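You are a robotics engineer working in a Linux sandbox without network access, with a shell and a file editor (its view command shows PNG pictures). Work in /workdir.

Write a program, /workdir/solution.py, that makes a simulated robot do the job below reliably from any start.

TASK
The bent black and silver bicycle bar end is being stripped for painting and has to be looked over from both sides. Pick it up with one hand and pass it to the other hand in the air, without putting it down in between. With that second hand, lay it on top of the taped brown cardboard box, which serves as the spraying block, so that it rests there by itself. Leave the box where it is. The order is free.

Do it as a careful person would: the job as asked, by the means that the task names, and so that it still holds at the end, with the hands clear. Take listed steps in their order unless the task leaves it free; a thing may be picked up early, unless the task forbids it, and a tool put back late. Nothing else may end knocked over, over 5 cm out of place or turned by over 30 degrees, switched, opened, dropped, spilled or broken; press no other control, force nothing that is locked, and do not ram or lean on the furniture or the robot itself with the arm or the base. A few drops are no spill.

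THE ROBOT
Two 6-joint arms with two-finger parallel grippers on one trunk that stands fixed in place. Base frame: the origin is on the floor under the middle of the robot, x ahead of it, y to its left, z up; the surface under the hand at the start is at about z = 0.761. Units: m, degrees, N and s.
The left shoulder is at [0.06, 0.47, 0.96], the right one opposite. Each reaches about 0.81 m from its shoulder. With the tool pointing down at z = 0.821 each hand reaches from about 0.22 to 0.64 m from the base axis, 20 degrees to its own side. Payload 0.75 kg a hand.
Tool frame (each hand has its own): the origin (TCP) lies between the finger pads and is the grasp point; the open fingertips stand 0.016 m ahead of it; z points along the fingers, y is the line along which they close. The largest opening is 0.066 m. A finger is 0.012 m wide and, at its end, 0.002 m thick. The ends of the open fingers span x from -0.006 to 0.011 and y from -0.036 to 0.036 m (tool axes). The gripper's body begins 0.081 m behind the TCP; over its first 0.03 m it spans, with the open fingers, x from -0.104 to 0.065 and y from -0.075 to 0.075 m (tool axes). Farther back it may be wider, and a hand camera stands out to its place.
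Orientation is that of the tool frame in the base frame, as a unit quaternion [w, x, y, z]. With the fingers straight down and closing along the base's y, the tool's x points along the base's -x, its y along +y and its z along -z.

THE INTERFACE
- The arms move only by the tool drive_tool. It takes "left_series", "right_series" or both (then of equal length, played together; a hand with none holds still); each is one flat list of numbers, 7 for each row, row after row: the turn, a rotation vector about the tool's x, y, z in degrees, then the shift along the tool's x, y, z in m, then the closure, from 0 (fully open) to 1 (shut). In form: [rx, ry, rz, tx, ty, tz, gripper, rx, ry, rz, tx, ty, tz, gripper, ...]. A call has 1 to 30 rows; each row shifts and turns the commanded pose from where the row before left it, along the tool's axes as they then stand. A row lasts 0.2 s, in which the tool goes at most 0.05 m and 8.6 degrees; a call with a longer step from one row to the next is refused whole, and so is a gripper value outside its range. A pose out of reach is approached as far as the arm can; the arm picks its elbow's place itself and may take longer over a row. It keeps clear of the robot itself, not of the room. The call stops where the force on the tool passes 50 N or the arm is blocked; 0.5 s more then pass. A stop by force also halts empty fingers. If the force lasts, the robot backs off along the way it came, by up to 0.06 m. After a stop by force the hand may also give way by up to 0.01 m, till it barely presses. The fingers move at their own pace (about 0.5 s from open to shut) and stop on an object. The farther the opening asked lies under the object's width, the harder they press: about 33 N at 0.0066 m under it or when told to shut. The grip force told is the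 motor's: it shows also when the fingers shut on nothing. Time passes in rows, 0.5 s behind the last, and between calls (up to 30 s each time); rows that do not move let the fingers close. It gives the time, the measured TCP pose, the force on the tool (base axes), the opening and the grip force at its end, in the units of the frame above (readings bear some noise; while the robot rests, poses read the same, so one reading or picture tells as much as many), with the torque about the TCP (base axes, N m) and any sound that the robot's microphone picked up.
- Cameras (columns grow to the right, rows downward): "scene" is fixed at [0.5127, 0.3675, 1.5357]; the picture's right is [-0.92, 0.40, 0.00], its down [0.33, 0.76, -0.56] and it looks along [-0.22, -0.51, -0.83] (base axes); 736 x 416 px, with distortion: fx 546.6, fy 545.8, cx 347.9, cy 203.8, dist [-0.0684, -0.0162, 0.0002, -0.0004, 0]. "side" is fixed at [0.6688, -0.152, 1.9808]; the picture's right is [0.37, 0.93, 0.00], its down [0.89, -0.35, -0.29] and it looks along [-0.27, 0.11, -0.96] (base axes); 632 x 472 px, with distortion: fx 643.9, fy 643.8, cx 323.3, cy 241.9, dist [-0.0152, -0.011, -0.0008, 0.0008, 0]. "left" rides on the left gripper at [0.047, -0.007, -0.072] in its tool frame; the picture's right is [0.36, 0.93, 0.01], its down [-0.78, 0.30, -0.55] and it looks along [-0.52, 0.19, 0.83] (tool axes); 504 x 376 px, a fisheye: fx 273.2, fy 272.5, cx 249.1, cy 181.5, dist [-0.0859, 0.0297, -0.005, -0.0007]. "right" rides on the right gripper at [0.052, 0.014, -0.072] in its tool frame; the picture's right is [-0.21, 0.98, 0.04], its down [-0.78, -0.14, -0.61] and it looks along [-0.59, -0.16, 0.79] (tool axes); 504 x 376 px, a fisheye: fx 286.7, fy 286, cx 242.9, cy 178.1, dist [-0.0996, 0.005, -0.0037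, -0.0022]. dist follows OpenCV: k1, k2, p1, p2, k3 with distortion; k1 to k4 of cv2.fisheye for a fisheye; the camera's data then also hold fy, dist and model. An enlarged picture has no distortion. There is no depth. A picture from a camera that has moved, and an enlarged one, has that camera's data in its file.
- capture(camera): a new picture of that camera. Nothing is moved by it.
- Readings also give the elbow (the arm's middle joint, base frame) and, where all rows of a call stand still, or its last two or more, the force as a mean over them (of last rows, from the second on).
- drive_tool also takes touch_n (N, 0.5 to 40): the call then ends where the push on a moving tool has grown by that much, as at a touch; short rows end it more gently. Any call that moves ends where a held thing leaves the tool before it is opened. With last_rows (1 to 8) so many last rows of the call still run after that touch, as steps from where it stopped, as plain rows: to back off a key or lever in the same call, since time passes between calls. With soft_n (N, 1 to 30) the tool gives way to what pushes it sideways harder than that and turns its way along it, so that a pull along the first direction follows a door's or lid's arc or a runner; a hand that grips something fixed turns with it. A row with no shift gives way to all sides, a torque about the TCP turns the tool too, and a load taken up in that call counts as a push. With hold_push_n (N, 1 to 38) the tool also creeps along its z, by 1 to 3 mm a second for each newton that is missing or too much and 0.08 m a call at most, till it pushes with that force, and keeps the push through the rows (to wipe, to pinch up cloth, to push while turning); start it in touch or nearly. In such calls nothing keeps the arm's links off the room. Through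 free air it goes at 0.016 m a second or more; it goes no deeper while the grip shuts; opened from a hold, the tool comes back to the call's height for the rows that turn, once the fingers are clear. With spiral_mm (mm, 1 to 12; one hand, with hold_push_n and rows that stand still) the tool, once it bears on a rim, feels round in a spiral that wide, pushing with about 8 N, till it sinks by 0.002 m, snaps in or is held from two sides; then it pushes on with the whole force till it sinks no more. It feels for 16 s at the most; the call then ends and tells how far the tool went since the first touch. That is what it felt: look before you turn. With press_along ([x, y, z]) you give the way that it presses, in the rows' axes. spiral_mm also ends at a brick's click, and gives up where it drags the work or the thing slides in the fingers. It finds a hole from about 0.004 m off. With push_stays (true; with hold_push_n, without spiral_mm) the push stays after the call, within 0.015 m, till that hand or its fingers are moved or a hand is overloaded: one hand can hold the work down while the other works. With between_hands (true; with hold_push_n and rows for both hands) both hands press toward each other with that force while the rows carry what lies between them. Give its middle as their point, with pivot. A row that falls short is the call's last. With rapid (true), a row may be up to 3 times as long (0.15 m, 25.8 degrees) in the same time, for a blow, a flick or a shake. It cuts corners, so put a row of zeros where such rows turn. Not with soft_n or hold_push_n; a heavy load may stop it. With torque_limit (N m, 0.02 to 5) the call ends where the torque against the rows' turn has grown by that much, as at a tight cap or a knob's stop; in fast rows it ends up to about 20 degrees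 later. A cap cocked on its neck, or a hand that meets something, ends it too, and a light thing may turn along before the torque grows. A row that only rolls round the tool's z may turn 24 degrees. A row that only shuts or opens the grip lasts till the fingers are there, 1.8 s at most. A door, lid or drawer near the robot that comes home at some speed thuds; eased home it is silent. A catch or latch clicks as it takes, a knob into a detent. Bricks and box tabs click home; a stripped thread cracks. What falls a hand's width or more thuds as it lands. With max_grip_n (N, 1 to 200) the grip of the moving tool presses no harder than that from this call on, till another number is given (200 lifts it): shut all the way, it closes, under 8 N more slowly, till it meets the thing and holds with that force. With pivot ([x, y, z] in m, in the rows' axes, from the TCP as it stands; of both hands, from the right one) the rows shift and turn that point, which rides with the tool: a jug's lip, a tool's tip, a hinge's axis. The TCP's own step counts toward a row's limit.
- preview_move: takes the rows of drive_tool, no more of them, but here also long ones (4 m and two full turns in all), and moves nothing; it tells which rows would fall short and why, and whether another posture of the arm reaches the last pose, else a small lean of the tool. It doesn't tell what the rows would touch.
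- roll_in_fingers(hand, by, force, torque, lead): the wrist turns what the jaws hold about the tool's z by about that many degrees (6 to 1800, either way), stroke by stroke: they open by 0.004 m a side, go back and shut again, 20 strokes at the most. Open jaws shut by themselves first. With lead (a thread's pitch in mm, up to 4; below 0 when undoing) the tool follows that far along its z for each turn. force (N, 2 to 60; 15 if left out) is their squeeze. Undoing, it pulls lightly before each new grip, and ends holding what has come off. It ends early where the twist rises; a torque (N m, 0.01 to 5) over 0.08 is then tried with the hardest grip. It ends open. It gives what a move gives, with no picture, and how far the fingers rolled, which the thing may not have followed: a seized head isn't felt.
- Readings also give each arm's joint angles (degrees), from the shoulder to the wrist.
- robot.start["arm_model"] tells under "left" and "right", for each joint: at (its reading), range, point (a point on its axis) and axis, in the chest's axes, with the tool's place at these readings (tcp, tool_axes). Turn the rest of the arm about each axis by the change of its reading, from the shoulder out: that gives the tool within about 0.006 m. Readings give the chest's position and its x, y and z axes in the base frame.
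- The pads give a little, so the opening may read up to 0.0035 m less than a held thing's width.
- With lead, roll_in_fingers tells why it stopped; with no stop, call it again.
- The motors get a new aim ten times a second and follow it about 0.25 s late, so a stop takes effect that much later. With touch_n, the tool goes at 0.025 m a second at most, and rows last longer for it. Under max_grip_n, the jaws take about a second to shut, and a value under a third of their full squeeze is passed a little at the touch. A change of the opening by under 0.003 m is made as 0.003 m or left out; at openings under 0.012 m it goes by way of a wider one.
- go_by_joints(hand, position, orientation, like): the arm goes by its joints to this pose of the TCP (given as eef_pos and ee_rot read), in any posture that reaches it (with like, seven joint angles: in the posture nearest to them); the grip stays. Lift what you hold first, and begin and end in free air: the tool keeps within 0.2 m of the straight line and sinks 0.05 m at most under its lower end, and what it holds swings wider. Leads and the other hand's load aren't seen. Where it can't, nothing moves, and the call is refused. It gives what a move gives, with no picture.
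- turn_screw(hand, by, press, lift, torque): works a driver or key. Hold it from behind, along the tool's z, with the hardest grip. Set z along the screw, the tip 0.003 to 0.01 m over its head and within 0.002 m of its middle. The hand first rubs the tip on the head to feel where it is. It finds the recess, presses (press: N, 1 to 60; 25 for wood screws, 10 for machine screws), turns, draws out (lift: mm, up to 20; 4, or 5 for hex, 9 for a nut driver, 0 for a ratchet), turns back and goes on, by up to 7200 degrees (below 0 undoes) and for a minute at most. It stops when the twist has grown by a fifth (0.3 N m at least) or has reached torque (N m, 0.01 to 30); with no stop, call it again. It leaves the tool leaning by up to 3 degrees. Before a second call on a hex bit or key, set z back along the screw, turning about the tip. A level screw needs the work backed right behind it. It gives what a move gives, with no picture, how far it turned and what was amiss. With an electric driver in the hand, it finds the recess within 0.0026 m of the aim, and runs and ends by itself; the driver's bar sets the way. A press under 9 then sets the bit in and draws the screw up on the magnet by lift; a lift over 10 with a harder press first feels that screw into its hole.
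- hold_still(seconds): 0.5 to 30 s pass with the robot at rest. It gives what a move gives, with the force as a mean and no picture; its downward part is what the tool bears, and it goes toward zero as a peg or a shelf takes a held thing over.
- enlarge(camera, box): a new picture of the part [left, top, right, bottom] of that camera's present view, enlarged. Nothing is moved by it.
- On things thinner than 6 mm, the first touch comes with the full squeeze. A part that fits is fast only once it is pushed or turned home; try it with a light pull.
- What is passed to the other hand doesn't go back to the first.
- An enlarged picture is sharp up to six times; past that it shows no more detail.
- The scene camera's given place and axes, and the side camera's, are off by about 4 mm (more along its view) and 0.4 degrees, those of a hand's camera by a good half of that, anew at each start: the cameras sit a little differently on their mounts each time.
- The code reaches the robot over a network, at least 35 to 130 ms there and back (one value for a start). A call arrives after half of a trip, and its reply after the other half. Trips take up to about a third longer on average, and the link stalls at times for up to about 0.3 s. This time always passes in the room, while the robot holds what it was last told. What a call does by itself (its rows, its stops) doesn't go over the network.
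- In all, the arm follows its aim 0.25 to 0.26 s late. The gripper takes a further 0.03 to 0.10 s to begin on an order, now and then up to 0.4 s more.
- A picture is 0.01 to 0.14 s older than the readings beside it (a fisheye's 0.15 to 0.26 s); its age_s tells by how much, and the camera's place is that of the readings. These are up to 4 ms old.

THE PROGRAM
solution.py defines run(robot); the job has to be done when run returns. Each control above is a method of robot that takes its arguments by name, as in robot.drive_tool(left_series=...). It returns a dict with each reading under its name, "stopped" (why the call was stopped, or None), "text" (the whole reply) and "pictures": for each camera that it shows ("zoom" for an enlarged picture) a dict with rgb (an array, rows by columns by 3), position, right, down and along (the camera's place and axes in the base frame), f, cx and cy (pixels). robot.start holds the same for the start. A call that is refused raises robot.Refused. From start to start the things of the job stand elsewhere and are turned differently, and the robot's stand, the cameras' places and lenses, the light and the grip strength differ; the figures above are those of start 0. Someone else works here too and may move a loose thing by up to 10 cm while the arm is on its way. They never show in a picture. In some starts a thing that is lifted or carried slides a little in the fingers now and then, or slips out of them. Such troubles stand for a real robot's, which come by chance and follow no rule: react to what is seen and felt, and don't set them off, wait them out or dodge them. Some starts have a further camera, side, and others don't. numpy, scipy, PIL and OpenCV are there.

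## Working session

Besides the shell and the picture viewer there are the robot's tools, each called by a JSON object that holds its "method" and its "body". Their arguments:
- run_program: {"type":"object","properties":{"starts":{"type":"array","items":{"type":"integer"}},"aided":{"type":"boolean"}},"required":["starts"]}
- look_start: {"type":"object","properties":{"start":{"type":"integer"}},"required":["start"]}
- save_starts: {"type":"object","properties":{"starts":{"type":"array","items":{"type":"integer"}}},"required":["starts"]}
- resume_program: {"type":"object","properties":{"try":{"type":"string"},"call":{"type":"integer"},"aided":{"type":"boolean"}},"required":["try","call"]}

Start 0 reads:
time: 0.0
left_eef_pos: [0.2744, 0.0946, 1.063]
left_ee_rot: [-0.003, 0.0, 1.0, 0.006]
left_contact_force: [-0.4, 0.3, 0.2]
left_wrist_torque: [0.0, 0.01, -0.02]
left_finger_gap: 0.0659
left_finger_force: 0.0
left_joint angles: [60.3, 15.3, 0.0, 69.2, -0.1, 96.3, 60.2]
left_elbow: [0.128, 0.352, 1.234]
right_eef_pos: [0.3805, -0.2478, 1.0135]
right_ee_rot: [-0.005, -0.001, 1.0, -0.003]
right_contact_force: [0.1, 1.3, 1.5]
right_wrist_torque: [-0.06, 0.05, -0.02]
right_finger_gap: 0.0659
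right_finger_force: 0.1
right_joint angles: [34.7, 6.9, 0.0, 90.3, 0.0, 83.6, 34.6]
right_elbow: [0.138, -0.4159, 1.2511]
chest position: [-0.0, 0.0, 0.9602]
chest axes: [[1.0, -0.0001, 0.0], [0.0001, 1.0, 0.0], [0.0, 0.0, 1.0]]
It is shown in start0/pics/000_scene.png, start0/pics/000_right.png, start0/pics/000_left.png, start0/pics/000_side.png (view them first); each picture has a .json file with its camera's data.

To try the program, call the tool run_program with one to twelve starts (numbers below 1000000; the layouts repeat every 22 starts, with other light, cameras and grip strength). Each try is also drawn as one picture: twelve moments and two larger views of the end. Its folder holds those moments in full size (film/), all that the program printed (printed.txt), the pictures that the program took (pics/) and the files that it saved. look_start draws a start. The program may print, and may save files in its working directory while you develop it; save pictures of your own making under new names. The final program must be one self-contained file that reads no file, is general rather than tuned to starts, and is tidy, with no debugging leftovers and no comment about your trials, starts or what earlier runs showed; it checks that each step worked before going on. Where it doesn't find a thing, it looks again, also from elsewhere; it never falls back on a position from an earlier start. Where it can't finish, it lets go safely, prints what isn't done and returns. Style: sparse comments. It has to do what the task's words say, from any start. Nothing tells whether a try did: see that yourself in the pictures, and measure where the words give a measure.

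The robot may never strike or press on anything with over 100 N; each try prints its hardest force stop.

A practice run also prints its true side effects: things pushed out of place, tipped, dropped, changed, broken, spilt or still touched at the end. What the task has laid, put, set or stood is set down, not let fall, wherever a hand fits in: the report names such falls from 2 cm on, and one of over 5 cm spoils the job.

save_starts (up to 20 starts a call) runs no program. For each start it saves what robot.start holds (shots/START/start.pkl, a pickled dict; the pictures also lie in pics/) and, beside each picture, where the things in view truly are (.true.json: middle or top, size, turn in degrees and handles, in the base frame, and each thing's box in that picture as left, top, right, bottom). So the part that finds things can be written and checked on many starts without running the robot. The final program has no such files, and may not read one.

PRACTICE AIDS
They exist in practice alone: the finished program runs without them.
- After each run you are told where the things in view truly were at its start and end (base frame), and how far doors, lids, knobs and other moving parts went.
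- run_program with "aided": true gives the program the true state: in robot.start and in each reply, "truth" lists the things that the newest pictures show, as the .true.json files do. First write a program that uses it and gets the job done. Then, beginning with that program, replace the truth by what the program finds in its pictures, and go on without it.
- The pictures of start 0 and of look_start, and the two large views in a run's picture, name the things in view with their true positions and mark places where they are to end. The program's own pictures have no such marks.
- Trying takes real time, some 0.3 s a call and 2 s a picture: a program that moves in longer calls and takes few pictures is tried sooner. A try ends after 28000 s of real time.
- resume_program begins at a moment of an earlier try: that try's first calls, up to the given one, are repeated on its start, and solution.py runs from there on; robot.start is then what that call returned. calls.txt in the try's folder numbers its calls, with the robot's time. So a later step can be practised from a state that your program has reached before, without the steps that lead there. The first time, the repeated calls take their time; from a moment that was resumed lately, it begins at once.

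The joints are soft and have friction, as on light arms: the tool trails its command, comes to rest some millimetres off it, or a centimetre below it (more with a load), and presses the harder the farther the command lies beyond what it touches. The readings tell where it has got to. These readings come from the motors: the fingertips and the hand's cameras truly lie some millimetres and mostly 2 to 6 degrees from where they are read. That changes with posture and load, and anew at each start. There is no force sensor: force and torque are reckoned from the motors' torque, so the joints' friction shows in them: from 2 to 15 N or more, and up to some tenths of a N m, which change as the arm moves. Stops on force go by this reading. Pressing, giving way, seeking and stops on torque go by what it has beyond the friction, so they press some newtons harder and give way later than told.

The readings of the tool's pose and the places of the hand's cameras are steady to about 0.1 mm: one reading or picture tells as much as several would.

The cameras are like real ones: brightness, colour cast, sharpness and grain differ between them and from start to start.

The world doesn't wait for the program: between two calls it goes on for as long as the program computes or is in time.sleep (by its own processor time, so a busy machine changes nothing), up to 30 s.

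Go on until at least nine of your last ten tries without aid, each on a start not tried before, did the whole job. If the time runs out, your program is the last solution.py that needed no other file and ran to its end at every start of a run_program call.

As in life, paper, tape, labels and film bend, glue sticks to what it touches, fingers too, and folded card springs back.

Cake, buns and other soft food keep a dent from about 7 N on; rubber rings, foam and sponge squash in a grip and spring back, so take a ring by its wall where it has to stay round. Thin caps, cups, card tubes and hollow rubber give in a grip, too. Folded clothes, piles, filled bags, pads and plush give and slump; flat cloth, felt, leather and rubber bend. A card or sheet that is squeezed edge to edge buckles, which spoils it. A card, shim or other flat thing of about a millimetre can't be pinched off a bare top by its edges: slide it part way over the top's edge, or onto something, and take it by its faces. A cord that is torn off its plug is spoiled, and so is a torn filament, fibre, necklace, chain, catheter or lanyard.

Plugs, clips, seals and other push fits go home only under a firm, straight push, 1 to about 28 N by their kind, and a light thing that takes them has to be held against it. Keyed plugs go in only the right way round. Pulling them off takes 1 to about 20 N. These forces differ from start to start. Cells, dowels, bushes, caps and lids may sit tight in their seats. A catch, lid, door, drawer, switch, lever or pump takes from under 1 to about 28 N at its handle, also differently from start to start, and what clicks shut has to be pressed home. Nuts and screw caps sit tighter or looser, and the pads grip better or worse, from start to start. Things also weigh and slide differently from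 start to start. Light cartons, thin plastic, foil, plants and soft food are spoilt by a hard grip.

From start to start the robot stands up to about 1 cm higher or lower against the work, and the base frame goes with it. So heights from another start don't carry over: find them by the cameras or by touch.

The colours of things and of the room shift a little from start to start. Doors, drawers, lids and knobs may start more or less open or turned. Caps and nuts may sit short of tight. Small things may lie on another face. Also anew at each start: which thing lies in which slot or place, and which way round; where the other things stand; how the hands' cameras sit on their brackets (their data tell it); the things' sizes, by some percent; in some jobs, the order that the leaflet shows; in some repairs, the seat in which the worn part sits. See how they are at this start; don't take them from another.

```bash
cd /workdir; ls -laR . | head -50; cat start0/pics/*.json; nproc; python3 -c "import cv2, numpy, scipy; print(cv2.__version__, numpy.__version__, scipy.__version__)"; pip list 2>/dev/null
```

```text
.:
total 16
drwxr-xr-x  4 agent agent 4096 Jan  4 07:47 .
drwxr-xr-x 22 root  root  4096 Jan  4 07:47 ..
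drwxr-xr-x  2 agent agent 4096 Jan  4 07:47 pics
drwxr-xr-x  3 agent agent 4096 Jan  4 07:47 start0

./pics:
total 8
drwxr-xr-x 2 agent agent 4096 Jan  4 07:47 .
drwxr-xr-x 4 agent agent 4096 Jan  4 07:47 ..

./start0:
total 12
drwxr-xr-x 3 agent agent 4096 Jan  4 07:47 .
drwxr-xr-x 4 agent agent 4096 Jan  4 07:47 ..
drwxr-xr-x 2 agent agent 4096 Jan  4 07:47 pics

./start0/pics:
total 1428
drwxr-xr-x 2 agent agent   4096 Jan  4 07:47 .
drwxr-xr-x 3 agent agent   4096 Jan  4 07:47 ..
-rw-r--r-- 1 agent agent    274 Jan  1  1970 000_left.json
-rw-r--r-- 1 agent agent 254449 Jan  1  1970 000_left.png
-rw-r--r-- 1 agent agent    278 Jan  1  1970 000_right.json
-rw-r--r-- 1 agent agent 292177 Jan  1  1970 000_right.png
-rw-r--r-- 1 agent agent    277 Jan  1  1970 000_scene.json
-rw-r--r-- 1 agent agent 446991 Jan  1  1970 000_scene.png
-rw-r--r-- 1 agent agent    276 Jan  1  1970 000_side.json
-rw-r--r-- 1 agent agent 433941 Jan  1  1970 000_side.png
{"position": [0.2286, 0.0851, 1.1349], "right": [-0.3577, 0.9338, 0.0018], "down": [0.7791, 0.2974, 0.5519], "along": [0.5148, 0.1988, -0.834], "f": 273.2, "cx": 249.1, "cy": 181.5, "fy": 272.5, "dist": [-0.0859, 0.0297, -0.005, -0.0007], "model": "fisheye", "age_s": 0.233}{"position": [0.3297, -0.2338, 1.0866], "right": [0.2037, 0.9776, -0.0517], "down": [0.7862, -0.1319, 0.6037], "along": [0.5835, -0.1636, -0.7955], "f": 286.7, "cx": 242.9, "cy": 178.1, "fy": 286.0, "dist": [-0.0996, 0.005, -0.0037, -0.0022], "model": "fisheye", "age_s": 0.242}{"position": [0.5127, 0.3675, 1.5357], "right": [-0.9176, 0.3975, 0.0], "down": [0.3291, 0.7597, -0.5608], "along": [-0.2229, -0.5146, -0.828], "f": 546.6, "cx": 347.9, "cy": 203.8, "fy": 545.8, "dist": [-0.0684, -0.0162, 0.0002, -0.0004, 0], "model": "radial", "age_s": 0.029}{"position":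 [0.6688, -0.152, 1.9808], "right": [0.3684, 0.9297, 0.0], "down": [0.8892, -0.3523, -0.2918], "along": [-0.2713, 0.1075, -0.9565], "f": 643.9, "cx": 323.3, "cy": 241.9, "fy": 643.8, "dist": [-0.0152, -0.011, -0.0008, 0.0008, 0], "model": "radial", "age_s": 0.024}2
4.12.0 2.3.5 1.16.1
```

View /workdir/start0/pics/000_scene.png

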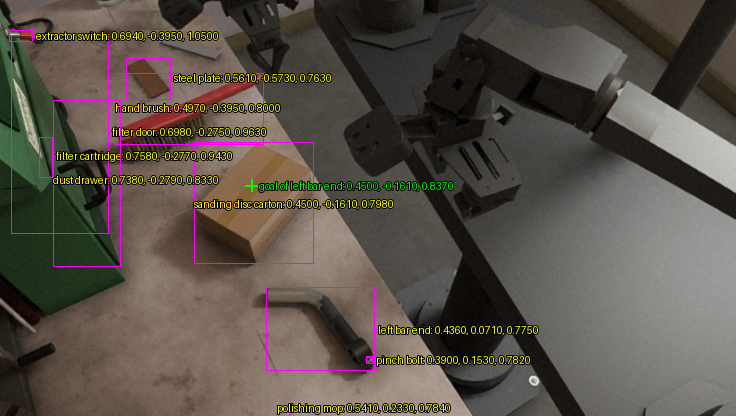

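View /workdir/start0/pics/000_side.png

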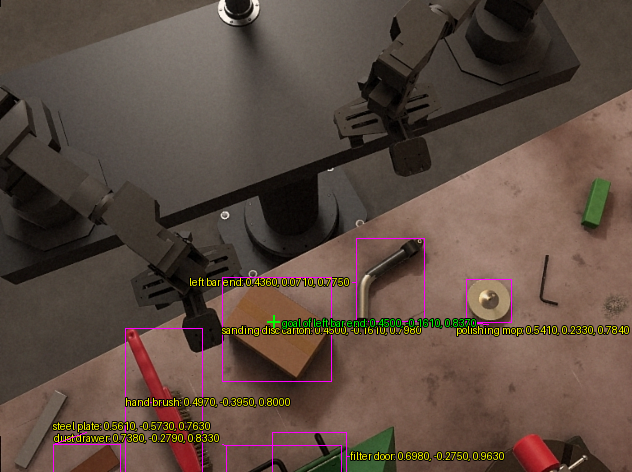

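View /workdir/start0/pics/000_left.png

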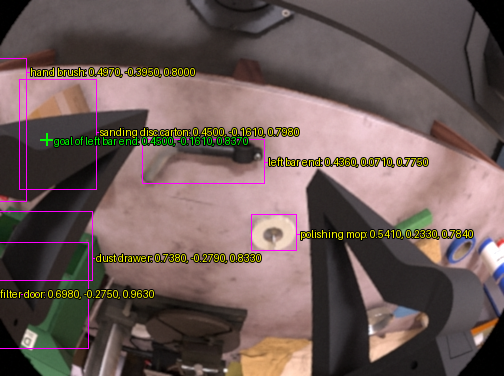

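View /workdir/start0/pics/000_right.png

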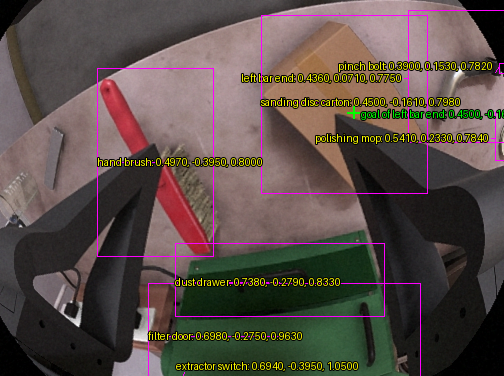

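{"method": "save_starts", "body": {"starts": [0,1,2,3,4,5,6,7,8,9,10,11,12,13,14,15,16,17,18,19]}}

```text
shots/0: start.pkl, pics/000_scene.true.json, pics/000_right.true.json, pics/000_left.true.json, pics/000_side.true.json
shots/1: start.pkl, pics/000_scene.true.json, pics/000_right.true.json, pics/000_left.true.json, pics/000_side.true.json
shots/2: start.pkl, pics/000_scene.true.json, pics/000_right.true.json, pics/000_left.true.json, pics/000_side.true.json
shots/3: start.pkl, pics/000_scene.true.json, pics/000_right.true.json, pics/000_left.true.json, pics/000_side.true.json
shots/4: start.pkl, pics/000_scene.true.json, pics/000_right.true.json, pics/000_left.true.json, pics/000_side.true.json
shots/5: start.pkl, pics/000_scene.true.json, pics/000_right.true.json, pics/000_left.true.json, pics/000_side.true.json
shots/6: start.pkl, pics/000_scene.true.json, pics/000_right.true.json, pics/000_left.true.json, pics/000_side.true.json
shots/7: start.pkl, pics/000_scene.true.json, pics/000_right.true.json, pics/000_left.true.json, pics/000_side.true.json
shots/8: start.pkl, pics/000_scene.true.json, pics/000_right.true.json, pics/000_left.true.json, pics/000_side.true.json
shots/9: start.pkl, pics/000_scene.true.json, pics/000_right.true.json, pics/000_left.true.json, pics/000_side.true.json
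shots/10: start.pkl, pics/000_scene.true.json, pics/000_right.true.json, pics/000_left.true.json, pics/000_side.true.json
shots/11: start.pkl, pics/000_scene.true.json, pics/000_right.true.json, pics/000_left.true.json, pics/000_side.true.json
shots/12: start.pkl, pics/000_scene.true.json, pics/000_right.true.json, pics/000_left.true.json, pics/000_side.true.json
shots/13: start.pkl, pics/000_scene.true.json, pics/000_right.true.json, pics/000_left.true.json, pics/000_side.true.json
shots/14: start.pkl, pics/000_scene.true.json, pics/000_right.true.json, pics/000_left.true.json, pics/000_side.true.json
shots/15: start.pkl, pics/000_scene.true.json, pics/000_right.true.json, pics/000_left.true.json, pics/000_side.true.json
shots/16: start.pkl, pics/000_scene.true.json, pics/000_right.true.json, pics/000_left.true.json, pics/000_side.true.json
shots/17: start.pkl, pics/000_scene.true.json, pics/000_right.true.json, pics/000_left.true.json, pics/000_side.true.json
shots/18: start.pkl, pics/000_scene.true.json, pics/000_right.true.json, pics/000_left.true.json, pics/000_side.true.json
shots/19: start.pkl, pics/000_scene.true.json, pics/000_right.true.json, pics/000_left.true.json, pics/000_side.true.json
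```

```bash
cd /workdir; ls shots/0 shots/0/pics; cat shots/0/pics/000_scene.true.json; echo; python3 -c "
import pickle
s=pickle.load(open('shots/0/start.pkl','rb'))
for k,v in s.items():
    if k=='pictures':
        for c,p in v.items(): print(c,{a:(b if a!='rgb' else b.shape) for a,b in p.items()})
    else: print(k,':',v)
"
```

```text
shots/0:
pics
start.pkl

shots/0/pics:
000_left.json
000_left.png
000_left.true.json
000_right.json
000_right.png
000_right.true.json
000_scene.json
000_scene.png
000_scene.true.json
000_side.json
000_side.png
000_side.true.json
{"time_s": 0.0, "things": [{"name": "left bar end", "centre": [0.436, 0.071, 0.775], "size": [0.196, 0.083, 0.033], "yaw": -78.0, "tilt": 4, "foot_top_z": [0.752, 0.798], "box": [266, 287, 374, 370]}, {"name": "sanding disc carton", "centre": [0.45, -0.161, 0.798], "size": [0.163, 0.11, 0.073], "yaw": -146.0, "tilt": 0, "foot_top_z": [0.761, 0.834], "box": [194, 142, 313, 263]}, {"name": "hand brush", "centre": [0.497, -0.395, 0.8], "size": [0.284, 0.036, 0.078], "yaw": 6.0, "tilt": 0, "foot_top_z": [0.761, 0.839], "handles": [[0.412, -0.404, 0.824]], "box": [115, 73, 263, 144]}, {"name": "pinch bolt", "centre": [0.39, 0.153, 0.782], "size": [0.009, 0.009, 0.023], "yaw": -78.0, "tilt": 4, "foot_top_z": [0.77, 0.794], "box": [366, 356, 372, 363]}, {"name": "filter door", "centre": [0.698, -0.275, 0.963], "handles": [[0.655, -0.161, 0.963]], "moves": "turns", "axis": [0.0, 0.0, 1.0], "pivot": [0.715, -0.439, 0.961], "now": 0.0, "shut_open": [0.0, 110.0], "box": [11, 35, 108, 233]}, {"name": "extractor switch", "centre": [0.694, -0.395, 1.05], "handles": [[0.692, -0.395, 1.049]], "moves": "turns", "axis": [-0.1, 0.99, 0.0], "pivot": [0.715, -0.393, 1.06], "now": -0.0, "shut_open": [0.0, 50.0], "box": [9, 30, 32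, 41]}, {"name": "filter cartridge", "centre": [0.758, -0.277, 0.943], "size": [0.076, 0.076, 0.09], "yaw": -84.0, "tilt": 0, "foot_top_z": [0.898, 0.988], "box": [39, 137, 52, 177]}, {"name": "dust drawer", "centre": [0.738, -0.279, 0.833], "handles": [[0.668, -0.286, 0.846]], "moves": "slides", "axis": [-0.99, -0.1, 0.0], "now": 0.0, "shut_open": [0.0, 0.09], "box": [53, 100, 120, 266]}, {"name": "polishing mop", "centre": [0.541, 0.233, 0.784], "size": [0.082, 0.082, 0.046], "yaw": -115.0, "tilt": 0, "foot_top_z": [0.761, 0.807], "box": [277, 431, 303, 435]}, {"name": "steel plate", "centre": [0.561, -0.573, 0.763], "size": [0.12, 0.04, 0.005], "yaw": -75.0, "tilt": 0, "foot_top_z": [0.761, 0.766], "box": [126, 58, 170, 99]}]}
stopped : None
text : time: 0.0
left_eef_pos: [0.2744, 0.0946, 1.063]
left_ee_rot: [-0.003, 0.0, 1.0, 0.006]
left_contact_force: [-0.4, 0.3, 0.2]
left_wrist_torque: [0.0, 0.01, -0.02]
left_finger_gap: 0.0659
left_finger_force: 0.0
left_joint angles: [60.3, 15.3, 0.0, 69.2, -0.1, 96.3, 60.2]
left_elbow: [0.128, 0.352, 1.234]
right_eef_pos: [0.3805, -0.2478, 1.0135]
right_ee_rot: [-0.005, -0.001, 1.0, -0.003]
right_contact_force: [0.1, 1.3, 1.5]
right_wrist_torque: [-0.06, 0.05, -0.02]
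right_finger_gap: 0.0659
right_finger_force: 0.1
right_joint angles: [34.7, 6.9, 0.0, 90.3, 0.0, 83.6, 34.6]
right_elbow: [0.138, -0.4159, 1.2511]
chest position: [-0.0, 0.0, 0.9602]
chest axes: [[1.0, -0.0001, 0.0], [0.0001, 1.0, 0.0], [0.0, 0.0, 1.0]]
time : 0.0
left_eef_pos : [0.2744, 0.0946, 1.063]
left_ee_rot : [-0.003, 0.0, 1.0, 0.006]
left_contact_force : [-0.4, 0.3, 0.2]
left_wrist_torque : [0.0, 0.01, -0.02]
left_finger_gap : 0.0659
left_finger_force : 0.0
left_joint angles : [60.3, 15.3, 0.0, 69.2, -0.1, 96.3, 60.2]
left_elbow : [0.128, 0.352, 1.234]
right_eef_pos : [0.3805, -0.2478, 1.0135]
right_ee_rot : [-0.005, -0.001, 1.0, -0.003]
right_contact_force : [0.1, 1.3, 1.5]
right_wrist_torque : [-0.06, 0.05, -0.02]
right_finger_gap : 0.0659
right_finger_force : 0.1
right_joint angles : [34.7, 6.9, 0.0, 90.3, 0.0, 83.6, 34.6]
right_elbow : [0.138, -0.4159, 1.2511]
chest position : [-0.0, 0.0, 0.9602]
chest axes : [[1.0, -0.0001, 0.0], [0.0001, 1.0, 0.0], [0.0, 0.0, 1.0]]
scene {'position': array([0.5127, 0.3675, 1.5357]), 'right': array([-0.9176,  0.3975,  0.    ]), 'down': array([ 0.3291,  0.7597, -0.5608]), 'along': array([-0.2229, -0.5146, -0.828 ]), 'f': 546.6, 'cx': 347.9, 'cy': 203.8, 'fy': 545.8, 'dist': array([-0.0684, -0.0162,  0.0002, -0.0004,  0.    ]), 'model': 'radial', 'age_s': 0.029, 'rgb': (416, 736, 3)}
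right {'position': array([ 0.3297, -0.2338,  1.0866]), 'right': array([ 0.2037,  0.9776, -0.0517]), 'down': array([ 0.7862, -0.1319,  0.6037]), 'along': array([ 0.5835, -0.1636, -0.7955]), 'f': 286.7, 'cx': 242.9, 'cy': 178.1, 'fy': 286.0, 'dist': array([-0.0996,  0.005 , -0.0037, -0.0022]), 'model': 'fisheye', 'age_s': 0.242, 'rgb': (376, 504, 3)}
left {'position': array([0.2286, 0.0851, 1.1349]), 'right': array([-0.3577,  0.9338,  0.0018]), 'down': array([0.7791, 0.2974, 0.5519]), 'along': array([ 0.5148,  0.1988, -0.834 ]), 'f': 273.2, 'cx': 249.1, 'cy': 181.5, 'fy': 272.5, 'dist': array([-0.0859,  0.0297, -0.005 , -0.0007]), 'model': 'fisheye', 'age_s': 0.233, 'rgb': (376, 504, 3)}
side {'position': array([ 0.6688, -0.152 ,  1.9808]), 'right': array([0.3684, 0.9297, 0.    ]), 'down': array([ 0.8892, -0.3523, -0.2918]), 'along': array([-0.2713,  0.1075, -0.9565]), 'f': 643.9, 'cx': 323.3, 'cy': 241.9, 'fy': 643.8, 'dist': array([-0.0152, -0.011 , -0.0008,  0.0008,  0.    ]), 'model': 'radial', 'age_s': 0.024, 'rgb': (472, 632, 3)}
arm_model : {'left': {'at': [60.31, 15.26, 0.0, 69.23, -0.07, 96.31, 60.23], 'range': [[-175.0, 175.0], [-104.0, 70.0], [0.0, 0.0], [2.0, 178.0], [-175.0, 175.0], [-105.0, 126.0], [-175.0, 175.0]], 'point': [[0.06, 0.47, -0.0481], [0.06, 0.47, 0.0], [0.06, 0.47, 0.0], [0.1276, 0.3515, 0.2738], [0.2262, 0.1786, 0.293], [0.2755, 0.0921, 0.3026], [0.2749, 0.0934, 0.1979]], 'axis': [[0.0, 0.0, -1.0], [0.8687, 0.4954, 0.0], [0.0, 0.0, 0.0], [0.8687, 0.4954, 0.0], [-0.4931, 0.8647, -0.0961], [0.8686, 0.4955, 0.0012], [0.0058, -0.0126, 0.9999]], 'slides': [False, False, False, False, False, False, False], 'tcp': [0.2744, 0.0946, 0.1029], 'tool_axes': [[-1.0, 0.0004, 0.005], [0.0005, 0.9999, 0.0126], [-0.005, 0.0126, -0.9999]]}, 'right': {'at': [34.74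, 6.88, 0.0, 90.3, 0.01, 83.6, 34.59], 'range': [[-175.0, 175.0], [-104.0, 70.0], [0.0, 0.0], [2.0, 178.0], [-175.0, 175.0], [-105.0, 126.0], [-175.0, 175.0]], 'point': [[0.06, -0.47, -0.048], [0.06, -0.47, 0.0], [0.06, -0.47, 0.0], [0.1381, -0.4158, 0.2907], [0.3012, -0.3028, 0.2657], [0.3827, -0.2462, 0.2532], [0.3815, -0.247, 0.1485]], 'axis': [[0.0, 0.0, 1.0], [-0.5698, 0.8218, 0.0], [0.0, 0.0, 0.0], [-0.5698, 0.8218, 0.0], [0.8153, 0.5654, -0.125], [-0.5698, 0.8218, 0.0001], [-0.0112, -0.0076, -0.9999]], 'slides': [False, False, False, False, False, False, False], 'tcp': [0.3805, -0.2477, 0.0535], 'tool_axes': [[-0.9999, -0.0017, 0.0104], [-0.0018, 1.0, -0.0076], [-0.0104, -0.0076, -0.9999]]}}
```

{"method": "save_starts", "body": {"starts": [20,21,22,23,24,25,26,27,28,29,30,31,32,33,34,35,36,37,38,39]}}

```text
shots/20: start.pkl, pics/000_scene.true.json, pics/000_right.true.json, pics/000_left.true.json, pics/000_side.true.json
shots/21: start.pkl, pics/000_scene.true.json, pics/000_right.true.json, pics/000_left.true.json, pics/000_side.true.json
shots/22: start.pkl, pics/000_scene.true.json, pics/000_right.true.json, pics/000_left.true.json, pics/000_side.true.json
shots/23: start.pkl, pics/000_scene.true.json, pics/000_right.true.json, pics/000_left.true.json, pics/000_side.true.json
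shots/24: start.pkl, pics/000_scene.true.json, pics/000_right.true.json, pics/000_left.true.json, pics/000_side.true.json
shots/25: start.pkl, pics/000_scene.true.json, pics/000_right.true.json, pics/000_left.true.json, pics/000_side.true.json
shots/26: start.pkl, pics/000_scene.true.json, pics/000_right.true.json, pics/000_left.true.json, pics/000_side.true.json
shots/27: start.pkl, pics/000_scene.true.json, pics/000_right.true.json, pics/000_left.true.json, pics/000_side.true.json
shots/28: start.pkl, pics/000_scene.true.json, pics/000_right.true.json, pics/000_left.true.json, pics/000_side.true.json
shots/29: start.pkl, pics/000_scene.true.json, pics/000_right.true.json, pics/000_left.true.json, pics/000_side.true.json
shots/30: start.pkl, pics/000_scene.true.json, pics/000_right.true.json, pics/000_left.true.json, pics/000_side.true.json
shots/31: start.pkl, pics/000_scene.true.json, pics/000_right.true.json, pics/000_left.true.json, pics/000_side.true.json
shots/32: start.pkl, pics/000_scene.true.json, pics/000_right.true.json, pics/000_left.true.json, pics/000_side.true.json
shots/33: start.pkl, pics/000_scene.true.json, pics/000_right.true.json, pics/000_left.true.json, pics/000_side.true.json
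shots/34: start.pkl, pics/000_scene.true.json, pics/000_right.true.json, pics/000_left.true.json, pics/000_side.true.json
shots/35: start.pkl, pics/000_scene.true.json, pics/000_right.true.json, pics/000_left.true.json, pics/000_side.true.json
shots/36: start.pkl, pics/000_scene.true.json, pics/000_right.true.json, pics/000_left.true.json, pics/000_side.true.json
shots/37: start.pkl, pics/000_scene.true.json, pics/000_right.true.json, pics/000_left.true.json, pics/000_side.true.json
shots/38: start.pkl, pics/000_scene.true.json, pics/000_right.true.json, pics/000_left.true.json, pics/000_side.true.json
shots/39: start.pkl, pics/000_scene.true.json, pics/000_right.true.json, pics/000_left.true.json, pics/000_side.true.json
```

```bash
cd /workdir; mkdir -p dev; cat > dev/tab.py <<'E'
import pickle,json,glob,os
import numpy as np
def truth(s):
    d={}
    for f in glob.glob(f'/workdir/shots/{s}/pics/*.true.json'):
        for t in json.load(open(f))['things']: d[t['name']]=t
    return d
def load(s): return pickle.load(open(f'/workdir/shots/{s}/start.pkl','rb'))
if __name__=='__main__':
  for s in sorted(map(int,os.listdir('/workdir/shots'))):
    d=truth(s); st=load(s)
    b=[v for k,v in d.items() if 'bar end' in k]; c=d.get('sanding disc carton')
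    print(s,list(st['pictures']),[(x['name'],x['centre'],x['size'],x['yaw'],x['tilt'],x['foot_top_z']) for x in b])
    print('    ',c and (c['centre'],c['size'],c['yaw'],c['foot_top_z']), st['left_eef_pos'],st['right_eef_pos'], st['pictures']['scene']['position'])
    print('    ',[k for k in d])
E
python3 dev/tab.py
```

```text
0 ['scene', 'right', 'left', 'side'] [('left bar end', [0.436, 0.071, 0.775], [0.196, 0.083, 0.033], -78.0, 4, [0.752, 0.798])]
     ([0.45, -0.161, 0.798], [0.163, 0.11, 0.073], -146.0, [0.761, 0.834]) [0.2744, 0.0946, 1.063] [0.3805, -0.2478, 1.0135] [0.5127 0.3675 1.5357]
     ['left bar end', 'sanding disc carton', 'hand brush', 'pinch bolt', 'filter door', 'extractor switch', 'filter cartridge', 'dust drawer', 'polishing mop', 'steel plate']
1 ['scene', 'right', 'left', 'side'] [('left bar end', [0.448, 0.142, 0.778], [0.196, 0.083, 0.033], 114.0, 4, [0.755, 0.801])]
     ([0.536, -0.153, 0.799], [0.165, 0.109, 0.072], -29.0, [0.763, 0.836]) [0.3317, 0.1236, 0.9832] [0.3355, -0.1129, 1.0127] [ 0.6431 -0.5566  1.452 ]
     ['left bar end', 'sanding disc carton', 'hex key', 'bar of polishing compound', 'polishing mop', 'filter door', 'hand brush', 'filter cartridge']
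2 ['scene', 'right', 'left', 'side'] [('left bar end', [0.464, 0.149, 0.775], [0.196, 0.083, 0.033], -48.0, 4, [0.752, 0.799])]
     ([0.317, -0.055, 0.795], [0.157, 0.115, 0.068], 95.0, [0.761, 0.829]) [0.3066, 0.1788, 1.0645] [0.3292, -0.1295, 1.0458] [-0.1424  0.4197  1.4102]
     ['left bar end', 'sanding disc carton', 'filter door', 'pinch bolt', 'extractor switch', 'hand brush', 'filter cartridge', 'dust drawer', 'polishing mop', 'dark red tube', 'hex key', 'thin alloy rod']
3 ['scene', 'right', 'left', 'side'] [('left bar end', [0.373, 0.15, 0.776], [0.196, 0.083, 0.033], 159.0, 4, [0.753, 0.799])]
     ([0.507, -0.07, 0.795], [0.155, 0.108, 0.067], -126.0, [0.762, 0.828]) [0.3787, 0.2438, 1.0567] [0.3319, -0.1242, 1.0244] [-0.0376  0.4071  1.4842]
     ['left bar end', 'sanding disc carton', 'hand brush', 'pinch bolt', 'filter door', 'extractor switch', 'polishing mop', 'hex key', 'filter cartridge', 'dust drawer', 'alloy bar']
4 ['scene', 'right', 'left', 'side'] [('left bar end', [0.428, 0.015, 0.765], [0.196, 0.083, 0.033], -71.0, 4, [0.742, 0.788])]
     ([0.413, -0.195, 0.785], [0.159, 0.106, 0.069], 59.0, [0.75, 0.819]) [0.3457, 0.0769, 0.9737] [0.3879, -0.2467, 1.0146] [0.5945 0.4969 1.3009]
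     ['left bar end', 'sanding disc carton', 'pinch bolt', 'filter door', 'extractor switch', 'hand brush', 'dust drawer', 'hex key', 'polishing mop', 'steel tube', 'dark red tube', 'thin alloy rod', 'table crank']
5 ['scene', 'right', 'left', 'side'] [('left bar end', [0.473, 0.151, 0.782], [0.196, 0.083, 0.033], 90.0, 4, [0.759, 0.805])]
     ([0.43, -0.343, 0.803], [0.16, 0.108, 0.071], 110.0, [0.768, 0.839]) [0.3409, 0.0952, 1.0089] [0.348, -0.2321, 1.0753] [0.7212 0.3165 1.567 ]
     ['left bar end', 'sanding disc carton', 'polishing mop', 'hex key', 'filter door', 'bar of polishing compound', 'hand brush', 'extractor switch']
6 ['scene', 'right', 'left', 'side'] [('left bar end', [0.403, 0.176, 0.777], [0.196, 0.083, 0.033], -178.0, 4, [0.754, 0.8])]
     ([0.44, -0.114, 0.799], [0.158, 0.115, 0.073], 64.0, [0.763, 0.835]) [0.4046, 0.246, 1.0246] [0.338, -0.1053, 0.9823] [ 0.6314 -0.3625  1.5314]
     ['left bar end', 'sanding disc carton', 'polishing mop', 'hex key', 'filter door', 'hand brush', 'bar of polishing compound', 'dust drawer']
7 ['scene', 'right', 'left', 'side'] [('left bar end', [0.499, 0.032, 0.782], [0.196, 0.083, 0.033], 126.0, 4, [0.759, 0.805])]
     ([0.492, -0.382, 0.8], [0.165, 0.113, 0.066], -165.0, [0.767, 0.833]) [0.2875, 0.0434, 1.0832] [0.3823, -0.3208, 1.0637] [0.8122 0.2835 1.4872]
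     ['left bar end', 'sanding disc carton', 'filter door', 'hand brush', 'extractor switch', 'pinch bolt', 'dust drawer']
8 ['scene', 'right', 'left', 'side'] [('left bar end', [0.495, 0.095, 0.772], [0.196, 0.083, 0.033], -29.0, 4, [0.749, 0.796])]
     ([0.378, -0.116, 0.794], [0.158, 0.11, 0.072], -162.0, [0.758, 0.83]) [0.2709, 0.104, 1.0584] [0.272, -0.1006, 1.0574] [0.7821 0.4757 1.2919]
     ['left bar end', 'sanding disc carton', 'pinch bolt', 'hand brush', 'filter door', 'extractor switch', 'polishing mop', 'dust drawer']
9 ['scene', 'right', 'left', 'side'] [('left bar end', [0.382, 0.09, 0.777], [0.196, 0.083, 0.033], 118.0, 4, [0.754, 0.8])]
     ([0.505, -0.171, 0.795], [0.165, 0.109, 0.065], -150.0, [0.762, 0.828]) [0.272, 0.1016, 1.073] [0.445, -0.2641, 0.9983] [0.8499 0.4794 1.3105]
     ['left bar end', 'sanding disc carton', 'filter door', 'hand brush', 'extractor switch', 'dust drawer', 'pinch bolt', 'steel tube', 'dark red tube', 'thin alloy rod', 'steel plate', 'polishing mop', 'table crank']
10 ['scene', 'right', 'left', 'side'] [('left bar end', [0.349, 0.083, 0.767], [0.196, 0.083, 0.033], 173.0, 4, [0.744, 0.79])]
     ([0.375, -0.12, 0.785], [0.148, 0.104, 0.065], 8.0, [0.753, 0.818]) [0.3807, 0.1722, 0.9917] [0.3773, -0.1785, 0.9831] [-0.2121  0.5536  1.7064]
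     ['left bar end', 'sanding disc carton', 'pinch bolt', 'polishing mop', 'hex key', 'filter door', 'hand brush', 'bar of polishing compound', 'dust drawer', 'extractor switch']
11 ['scene', 'right', 'left', 'side'] [('left bar end', [0.413, -0.075, 0.78], [0.196, 0.083, 0.033], 153.0, 4, [0.757, 0.803])]
     ([0.513, -0.284, 0.802], [0.165, 0.103, 0.072], -2.0, [0.765, 0.838]) [0.3537, -0.0078, 0.9572] [0.3257, -0.3008, 1.0752] [0.9747 0.0821 1.3384]
     ['left bar end', 'sanding disc carton', 'pinch bolt', 'polishing mop', 'hand brush', 'filter door', 'hex key', 'extractor switch', 'filter cartridge', 'dust drawer']
12 ['scene', 'right', 'left', 'side'] [('left bar end', [0.493, 0.022, 0.777], [0.196, 0.083, 0.033], -34.0, 4, [0.754, 0.8])]
     ([0.502, -0.209, 0.799], [0.148, 0.114, 0.073], 135.0, [0.763, 0.836]) [0.2823, 0.0665, 1.0786] [0.3466, -0.2345, 1.0828] [ 0.1957 -0.6939  1.2933]
     ['left bar end', 'sanding disc carton', 'pinch bolt', 'filter door', 'hand brush', 'extractor switch', 'filter cartridge', 'hex key', 'dust drawer', 'polishing mop']
13 ['scene', 'right', 'left', 'side'] [('left bar end', [0.499, 0.045, 0.767], [0.196, 0.083, 0.033], -71.0, 4, [0.744, 0.79])]
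     ([0.428, -0.22, 0.789], [0.149, 0.107, 0.072], 96.0, [0.753, 0.825]) [0.2787, 0.0835, 1.0659] [0.3566, -0.2182, 1.0621] [ 0.7182 -0.7007  1.7328]
     ['left bar end', 'sanding disc carton', 'pinch bolt', 'filter door', 'hand brush', 'extractor switch', 'filter cartridge', 'dust drawer']
14 ['scene', 'right', 'left', 'side'] [('left bar end', [0.369, -0.001, 0.778], [0.196, 0.083, 0.033], 103.0, 4, [0.755, 0.801])]
     ([0.436, -0.39, 0.8], [0.148, 0.106, 0.072], 2.0, [0.764, 0.836]) [0.354, -0.0, 0.957] [0.3728, -0.4295, 1.0797] [0.8731 0.5246 1.6859]
     ['left bar end', 'sanding disc carton', 'pinch bolt', 'extractor switch', 'filter door', 'hand brush', 'hex key', 'polishing mop', 'dust drawer', 'aluminium angle', 'steel tube', 'dark red tube', 'thin alloy rod', 'bar of polishing compound']
15 ['scene', 'right', 'left', 'side'] [('left bar end', [0.414, 0.106, 0.782], [0.196, 0.083, 0.033], 121.0, 4, [0.759, 0.805])]
     ([0.463, -0.206, 0.804], [0.148, 0.102, 0.071], 172.0, [0.768, 0.839]) [0.3374, 0.1077, 0.991] [0.3078, -0.1753, 1.0677] [0.7625 0.4006 1.4407]
     ['left bar end', 'sanding disc carton', 'pinch bolt', 'hex key', 'filter door', 'polishing mop', 'bar of polishing compound', 'hand brush', 'dust drawer', 'sanding block']
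16 ['scene', 'right', 'left', 'side'] [('left bar end', [0.535, 0.276, 0.78], [0.196, 0.083, 0.033], -3.0, 4, [0.757, 0.803])]
     ([0.476, -0.079, 0.802], [0.158, 0.112, 0.072], -162.0, [0.766, 0.838]) [0.3396, 0.2445, 1.008] [0.2861, -0.0498, 1.0613] [ 0.3187 -0.5237  1.3864]
     ['left bar end', 'sanding disc carton', 'pinch bolt', 'polishing mop', 'hex key', 'hand brush', 'filter door', 'extractor switch']
17 ['scene', 'right', 'left', 'side'] [('left bar end', [0.449, 0.138, 0.783], [0.196, 0.083, 0.033], 160.0, 4, [0.76, 0.806])]
     ([0.457, -0.23, 0.804], [0.165, 0.113, 0.072], -69.0, [0.768, 0.841]) [0.3298, 0.1282, 1.0297] [0.265, -0.1189, 1.0837] [0.7113 0.4018 1.465 ]
     ['left bar end', 'sanding disc carton', 'pinch bolt', 'hex key', 'polishing mop', 'bar of polishing compound']
18 ['scene', 'right', 'left', 'side'] [('left bar end', [0.486, 0.14, 0.784], [0.196, 0.083, 0.033], 103.0, 4, [0.761, 0.807])]
     ([0.581, -0.195, 0.806], [0.15, 0.109, 0.072], -44.0, [0.77, 0.842]) [0.2727, 0.0993, 1.0617] [0.3057, -0.179, 1.0753] [0.6676 0.4716 1.5336]
     ['left bar end', 'sanding disc carton', 'pinch bolt', 'hand brush', 'filter door']
19 ['scene', 'right', 'left', 'side'] [('left bar end', [0.357, 0.081, 0.769], [0.196, 0.083, 0.033], 97.0, 4, [0.746, 0.792])]
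     ([0.54, -0.356, 0.789], [0.165, 0.104, 0.067], -130.0, [0.755, 0.822]) [0.2838, 0.0588, 1.0425] [0.4192, -0.3811, 0.9864] [0.4703 0.3636 1.6442]
     ['left bar end', 'sanding disc carton', 'filter door', 'hand brush', 'pinch bolt', 'filter cartridge', 'extractor switch', 'dust drawer', 'hex key', 'table crank', 'dark red tube', 'steel tube', 'polishing mop', 'thin alloy rod', 'bar of polishing compound']
20 ['scene', 'right', 'left', 'side'] [('left bar end', [0.387, 0.152, 0.774], [0.196, 0.083, 0.033], 123.0, 4, [0.751, 0.797])]
     ([0.392, -0.158, 0.795], [0.165, 0.103, 0.072], 130.0, [0.759, 0.831]) [0.3872, 0.1562, 0.9826] [0.3318, -0.1239, 1.0147] [ 0.3917 -0.6591  1.3314]
     ['left bar end', 'sanding disc carton', 'pinch bolt', 'polishing mop', 'hex key', 'bar of polishing compound', 'filter door', 'hand brush']
21 ['scene', 'right', 'left', 'side'] [('left bar end', [0.348, 0.084, 0.778], [0.196, 0.083, 0.033], 131.0, 4, [0.755, 0.801])]
     ([0.417, -0.156, 0.797], [0.16, 0.104, 0.068], -129.0, [0.763, 0.831]) [0.3419, 0.0923, 1.0158] [0.3155, -0.1611, 1.0775] [ 0.597  -0.6341  1.3086]
     ['left bar end', 'sanding disc carton', 'polishing mop', 'hex key', 'filter door', 'hand brush', 'extractor switch']
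22 ['scene', 'right', 'left', 'side'] [('left bar end', [0.436, 0.071, 0.775], [0.196, 0.083, 0.033], -78.0, 4, [0.752, 0.798])]
     ([0.45, -0.161, 0.798], [0.163, 0.11, 0.073], -146.0, [0.761, 0.834]) [0.3378, 0.1059, 0.9966] [0.3098, -0.1711, 1.0692] [ 0.6901 -0.4167  1.4906]
     ['left bar end', 'sanding disc carton', 'pinch bolt', 'polishing mop', 'hand brush', 'hex key', 'filter door', 'extractor switch']
23 ['scene', 'right', 'left', 'side'] [('left bar end', [0.449, 0.142, 0.778], [0.196, 0.083, 0.033], 115.0, 4, [0.755, 0.801])]
     ([0.536, -0.153, 0.799], [0.165, 0.109, 0.072], -29.0, [0.763, 0.836]) [0.3356, 0.1131, 1.0036] [0.3907, -0.1482, 0.9568] [0.7816 0.5324 1.3839]
     ['left bar end', 'sanding disc carton', 'pinch bolt', 'filter door', 'hex key', 'hand brush', 'bar of polishing compound', 'dust drawer', 'polishing mop', 'table crank']
24 ['scene', 'right', 'left', 'side'] [('left bar end', [0.464, 0.15, 0.775], [0.196, 0.083, 0.033], -48.0, 4, [0.752, 0.799])]
     ([0.317, -0.055, 0.795], [0.157, 0.115, 0.068], 95.0, [0.761, 0.829]) [0.3115, 0.1702, 1.0658] [0.3362, -0.1098, 1.0029] [1.0528 0.5891 1.5611]
     ['left bar end', 'sanding disc carton', 'filter door', 'hand brush', 'pinch bolt', 'filter cartridge', 'dust drawer', 'polishing mop', 'hex key', 'steel tube', 'dark red tube', 'thin alloy rod']
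25 ['scene', 'right', 'left', 'side'] [('left bar end', [0.373, 0.148, 0.776], [0.196, 0.083, 0.033], 158.0, 4, [0.753, 0.799])]
     ([0.507, -0.07, 0.795], [0.155, 0.108, 0.067], -126.0, [0.762, 0.828]) [0.3108, 0.1707, 1.0573] [0.3874, -0.1583, 0.977] [ 0.9284 -0.7603  1.5023]
     ['left bar end', 'sanding disc carton', 'hand brush', 'filter door', 'extractor switch', 'pinch bolt', 'dust drawer', 'extractor fan', 'alloy bar', 'polishing mop', 'steel plate', 'drill plug', 'hex key']
26 ['scene', 'right', 'left', 'side'] [('left bar end', [0.427, 0.014, 0.765], [0.196, 0.083, 0.033], -70.0, 4, [0.742, 0.788])]
     ([0.413, -0.195, 0.785], [0.159, 0.106, 0.069], 59.0, [0.75, 0.819]) [0.2887, 0.0317, 1.0396] [0.4076, -0.2713, 1.0274] [0.7911 0.2642 1.3876]
     ['left bar end', 'sanding disc carton', 'filter door', 'extractor switch', 'hand brush', 'pinch bolt', 'dust drawer', 'aluminium angle', 'steel tube', 'dark red tube', 'thin alloy rod', 'hex key', 'table crank', 'polishing mop']
27 ['scene', 'right', 'left', 'side'] [('left bar end', [0.472, 0.15, 0.782], [0.196, 0.083, 0.033], 90.0, 4, [0.759, 0.805])]
     ([0.43, -0.343, 0.803], [0.16, 0.108, 0.071], 110.0, [0.768, 0.839]) [0.3384, 0.1034, 1.0372] [0.3387, -0.2453, 1.0432] [0.6909 0.3843 1.5337]
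     ['left bar end', 'sanding disc carton', 'pinch bolt', 'polishing mop', 'filter door', 'hex key', 'hand brush', 'bar of polishing compound', 'extractor switch', 'filter cartridge']
28 ['scene', 'right', 'left', 'side'] [('left bar end', [0.403, 0.176, 0.777], [0.196, 0.083, 0.033], -177.0, 4, [0.754, 0.8])]
     ([0.44, -0.114, 0.799], [0.158, 0.115, 0.073], 64.0, [0.763, 0.835]) [0.3739, 0.1866, 0.9913] [0.3456, -0.0748, 0.9824] [0.6419 0.5525 1.3852]
     ['left bar end', 'sanding disc carton', 'pinch bolt', 'polishing mop', 'hex key', 'filter door', 'hand brush', 'dust drawer', 'bar of polishing compound']
29 ['scene', 'right', 'left', 'side'] [('left bar end', [0.498, 0.03, 0.782], [0.196, 0.083, 0.033], 126.0, 4, [0.759, 0.805])]
     ([0.492, -0.382, 0.8], [0.165, 0.113, 0.066], -165.0, [0.767, 0.833]) [0.3499, 0.0561, 1.0175] [0.348, -0.3506, 1.029] [0.7373 0.3642 1.4612]
     ['left bar end', 'sanding disc carton', 'pinch bolt', 'hand brush', 'filter door', 'extractor switch', 'hex key', 'bar of polishing compound', 'polishing mop', 'dust drawer']
30 ['scene', 'right', 'left', 'side'] [('left bar end', [0.495, 0.094, 0.772], [0.196, 0.083, 0.033], -29.0, 4, [0.749, 0.796])]
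     ([0.378, -0.116, 0.794], [0.158, 0.11, 0.072], -162.0, [0.758, 0.83]) [0.2792, 0.0799, 1.058] [0.3813, -0.1709, 0.986] [0.7904 0.4691 1.2887]
     ['left bar end', 'sanding disc carton', 'hand brush', 'filter door', 'extractor switch', 'filter cartridge', 'dust drawer', 'pinch bolt', 'alloy bar', 'drill plug', 'steel plate', 'polishing mop', 'steel tube']
31 ['scene', 'right', 'left', 'side'] [('left bar end', [0.382, 0.09, 0.777], [0.196, 0.083, 0.033], 118.0, 4, [0.754, 0.8])]
     ([0.505, -0.171, 0.795], [0.165, 0.109, 0.065], -150.0, [0.762, 0.828]) [0.3404, 0.0965, 0.978] [0.3248, -0.1409, 1.0085] [0.5655 0.4555 1.5354]
     ['left bar end', 'sanding disc carton', 'pinch bolt', 'polishing mop', 'hand brush', 'filter door', 'hex key', 'bar of polishing compound', 'extractor switch', 'filter cartridge']
32 ['scene', 'right', 'left', 'side'] [('left bar end', [0.349, 0.083, 0.767], [0.196, 0.083, 0.033], 174.0, 4, [0.744, 0.79])]
     ([0.375, -0.12, 0.785], [0.148, 0.104, 0.065], 8.0, [0.753, 0.818]) [0.3376, 0.1061, 1.0212] [0.3679, -0.1977, 0.9715] [-0.0854  0.4138  1.3448]
     ['left bar end', 'sanding disc carton', 'pinch bolt', 'filter door', 'hand brush', 'polishing mop', 'hex key', 'dust drawer', 'extractor switch', 'bar of polishing compound']
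33 ['scene', 'right', 'left', 'side'] [('left bar end', [0.413, -0.075, 0.78], [0.196, 0.083, 0.033], 154.0, 4, [0.757, 0.803])]
     ([0.513, -0.284, 0.802], [0.165, 0.103, 0.072], -2.0, [0.765, 0.838]) [0.3541, 0.0018, 0.9574] [0.3223, -0.2658, 1.0572] [0.5558 0.2442 1.5505]
     ['left bar end', 'sanding disc carton', 'pinch bolt', 'polishing mop', 'hand brush', 'hex key', 'filter door', 'extractor switch', 'filter cartridge']
34 ['scene', 'right', 'left', 'side'] [('left bar end', [0.493, 0.022, 0.777], [0.196, 0.083, 0.033], -32.0, 4, [0.754, 0.8])]
     ([0.502, -0.21, 0.799], [0.148, 0.114, 0.073], 135.0, [0.763, 0.836]) [0.3484, 0.0584, 0.9852] [0.4403, -0.2921, 1.0054] [-0.0999 -0.449   1.3028]
     ['left bar end', 'sanding disc carton', 'pinch bolt', 'filter door', 'hand brush', 'extractor switch', 'dust drawer', 'hex key', 'polishing mop', 'thin alloy rod', 'steel plate', 'table crank', 'alloy bar']
35 ['scene', 'right', 'left', 'side'] [('left bar end', [0.498, 0.045, 0.767], [0.196, 0.083, 0.033], -70.0, 4, [0.744, 0.79])]
     ([0.428, -0.22, 0.789], [0.149, 0.107, 0.072], 96.0, [0.753, 0.825]) [0.3511, 0.0483, 1.0047] [0.3549, -0.2209, 1.0607] [0.8475 0.3442 1.2901]
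     ['left bar end', 'sanding disc carton', 'pinch bolt', 'filter door', 'polishing mop', 'hand brush', 'dust drawer', 'hex key']
36 ['scene', 'right', 'left', 'side'] [('left bar end', [0.369, -0.001, 0.778], [0.196, 0.083, 0.033], 103.0, 4, [0.755, 0.801])]
     ([0.436, -0.39, 0.8], [0.148, 0.106, 0.072], 2.0, [0.764, 0.836]) [0.354, -0.0089, 0.9568] [0.3236, -0.3699, 1.0043] [ 0.5998 -0.7686  1.3997]
     ['left bar end', 'sanding disc carton', 'pinch bolt', 'hand brush', 'filter door', 'hex key', 'extractor switch', 'polishing mop', 'dust drawer', 'bar of polishing compound']
37 ['scene', 'right', 'left', 'side'] [('left bar end', [0.414, 0.106, 0.782], [0.196, 0.083, 0.033], 121.0, 4, [0.759, 0.805])]
     ([0.463, -0.206, 0.804], [0.148, 0.102, 0.071], 172.0, [0.768, 0.839]) [0.3461, 0.0769, 1.0284] [0.3765, -0.1811, 0.9905] [ 0.6492 -0.3611  1.5726]
     ['left bar end', 'sanding disc carton', 'filter door', 'pinch bolt', 'hand brush', 'filter cartridge', 'dust drawer', 'hex key', 'polishing mop', 'bar of polishing compound', 'table crank', 'aluminium angle', 'dark red tube', 'steel tube', 'thin alloy rod']
38 ['scene', 'right', 'left', 'side'] [('left bar end', [0.536, 0.276, 0.78], [0.196, 0.083, 0.033], -4.0, 4, [0.757, 0.803])]
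     ([0.476, -0.079, 0.802], [0.158, 0.112, 0.072], -162.0, [0.766, 0.838]) [0.2985, 0.1916, 1.0852] [0.2839, -0.0605, 1.0577] [0.6509 0.6725 1.3739]
     ['left bar end', 'sanding disc carton', 'pinch bolt', 'hand brush', 'filter door', 'polishing mop', 'extractor switch']
39 ['scene', 'right', 'left', 'side'] [('left bar end', [0.449, 0.137, 0.783], [0.196, 0.083, 0.033], 160.0, 4, [0.76, 0.806])]
     ([0.457, -0.23, 0.804], [0.165, 0.113, 0.072], -69.0, [0.768, 0.841]) [0.3234, 0.144, 1.0449] [0.3265, -0.1369, 1.0357] [0.6974 0.2716 1.5622]
     ['left bar end', 'sanding disc carton', 'pinch bolt', 'hand brush', 'filter door', 'hex key', 'extractor switch', 'bar of polishing compound']
```

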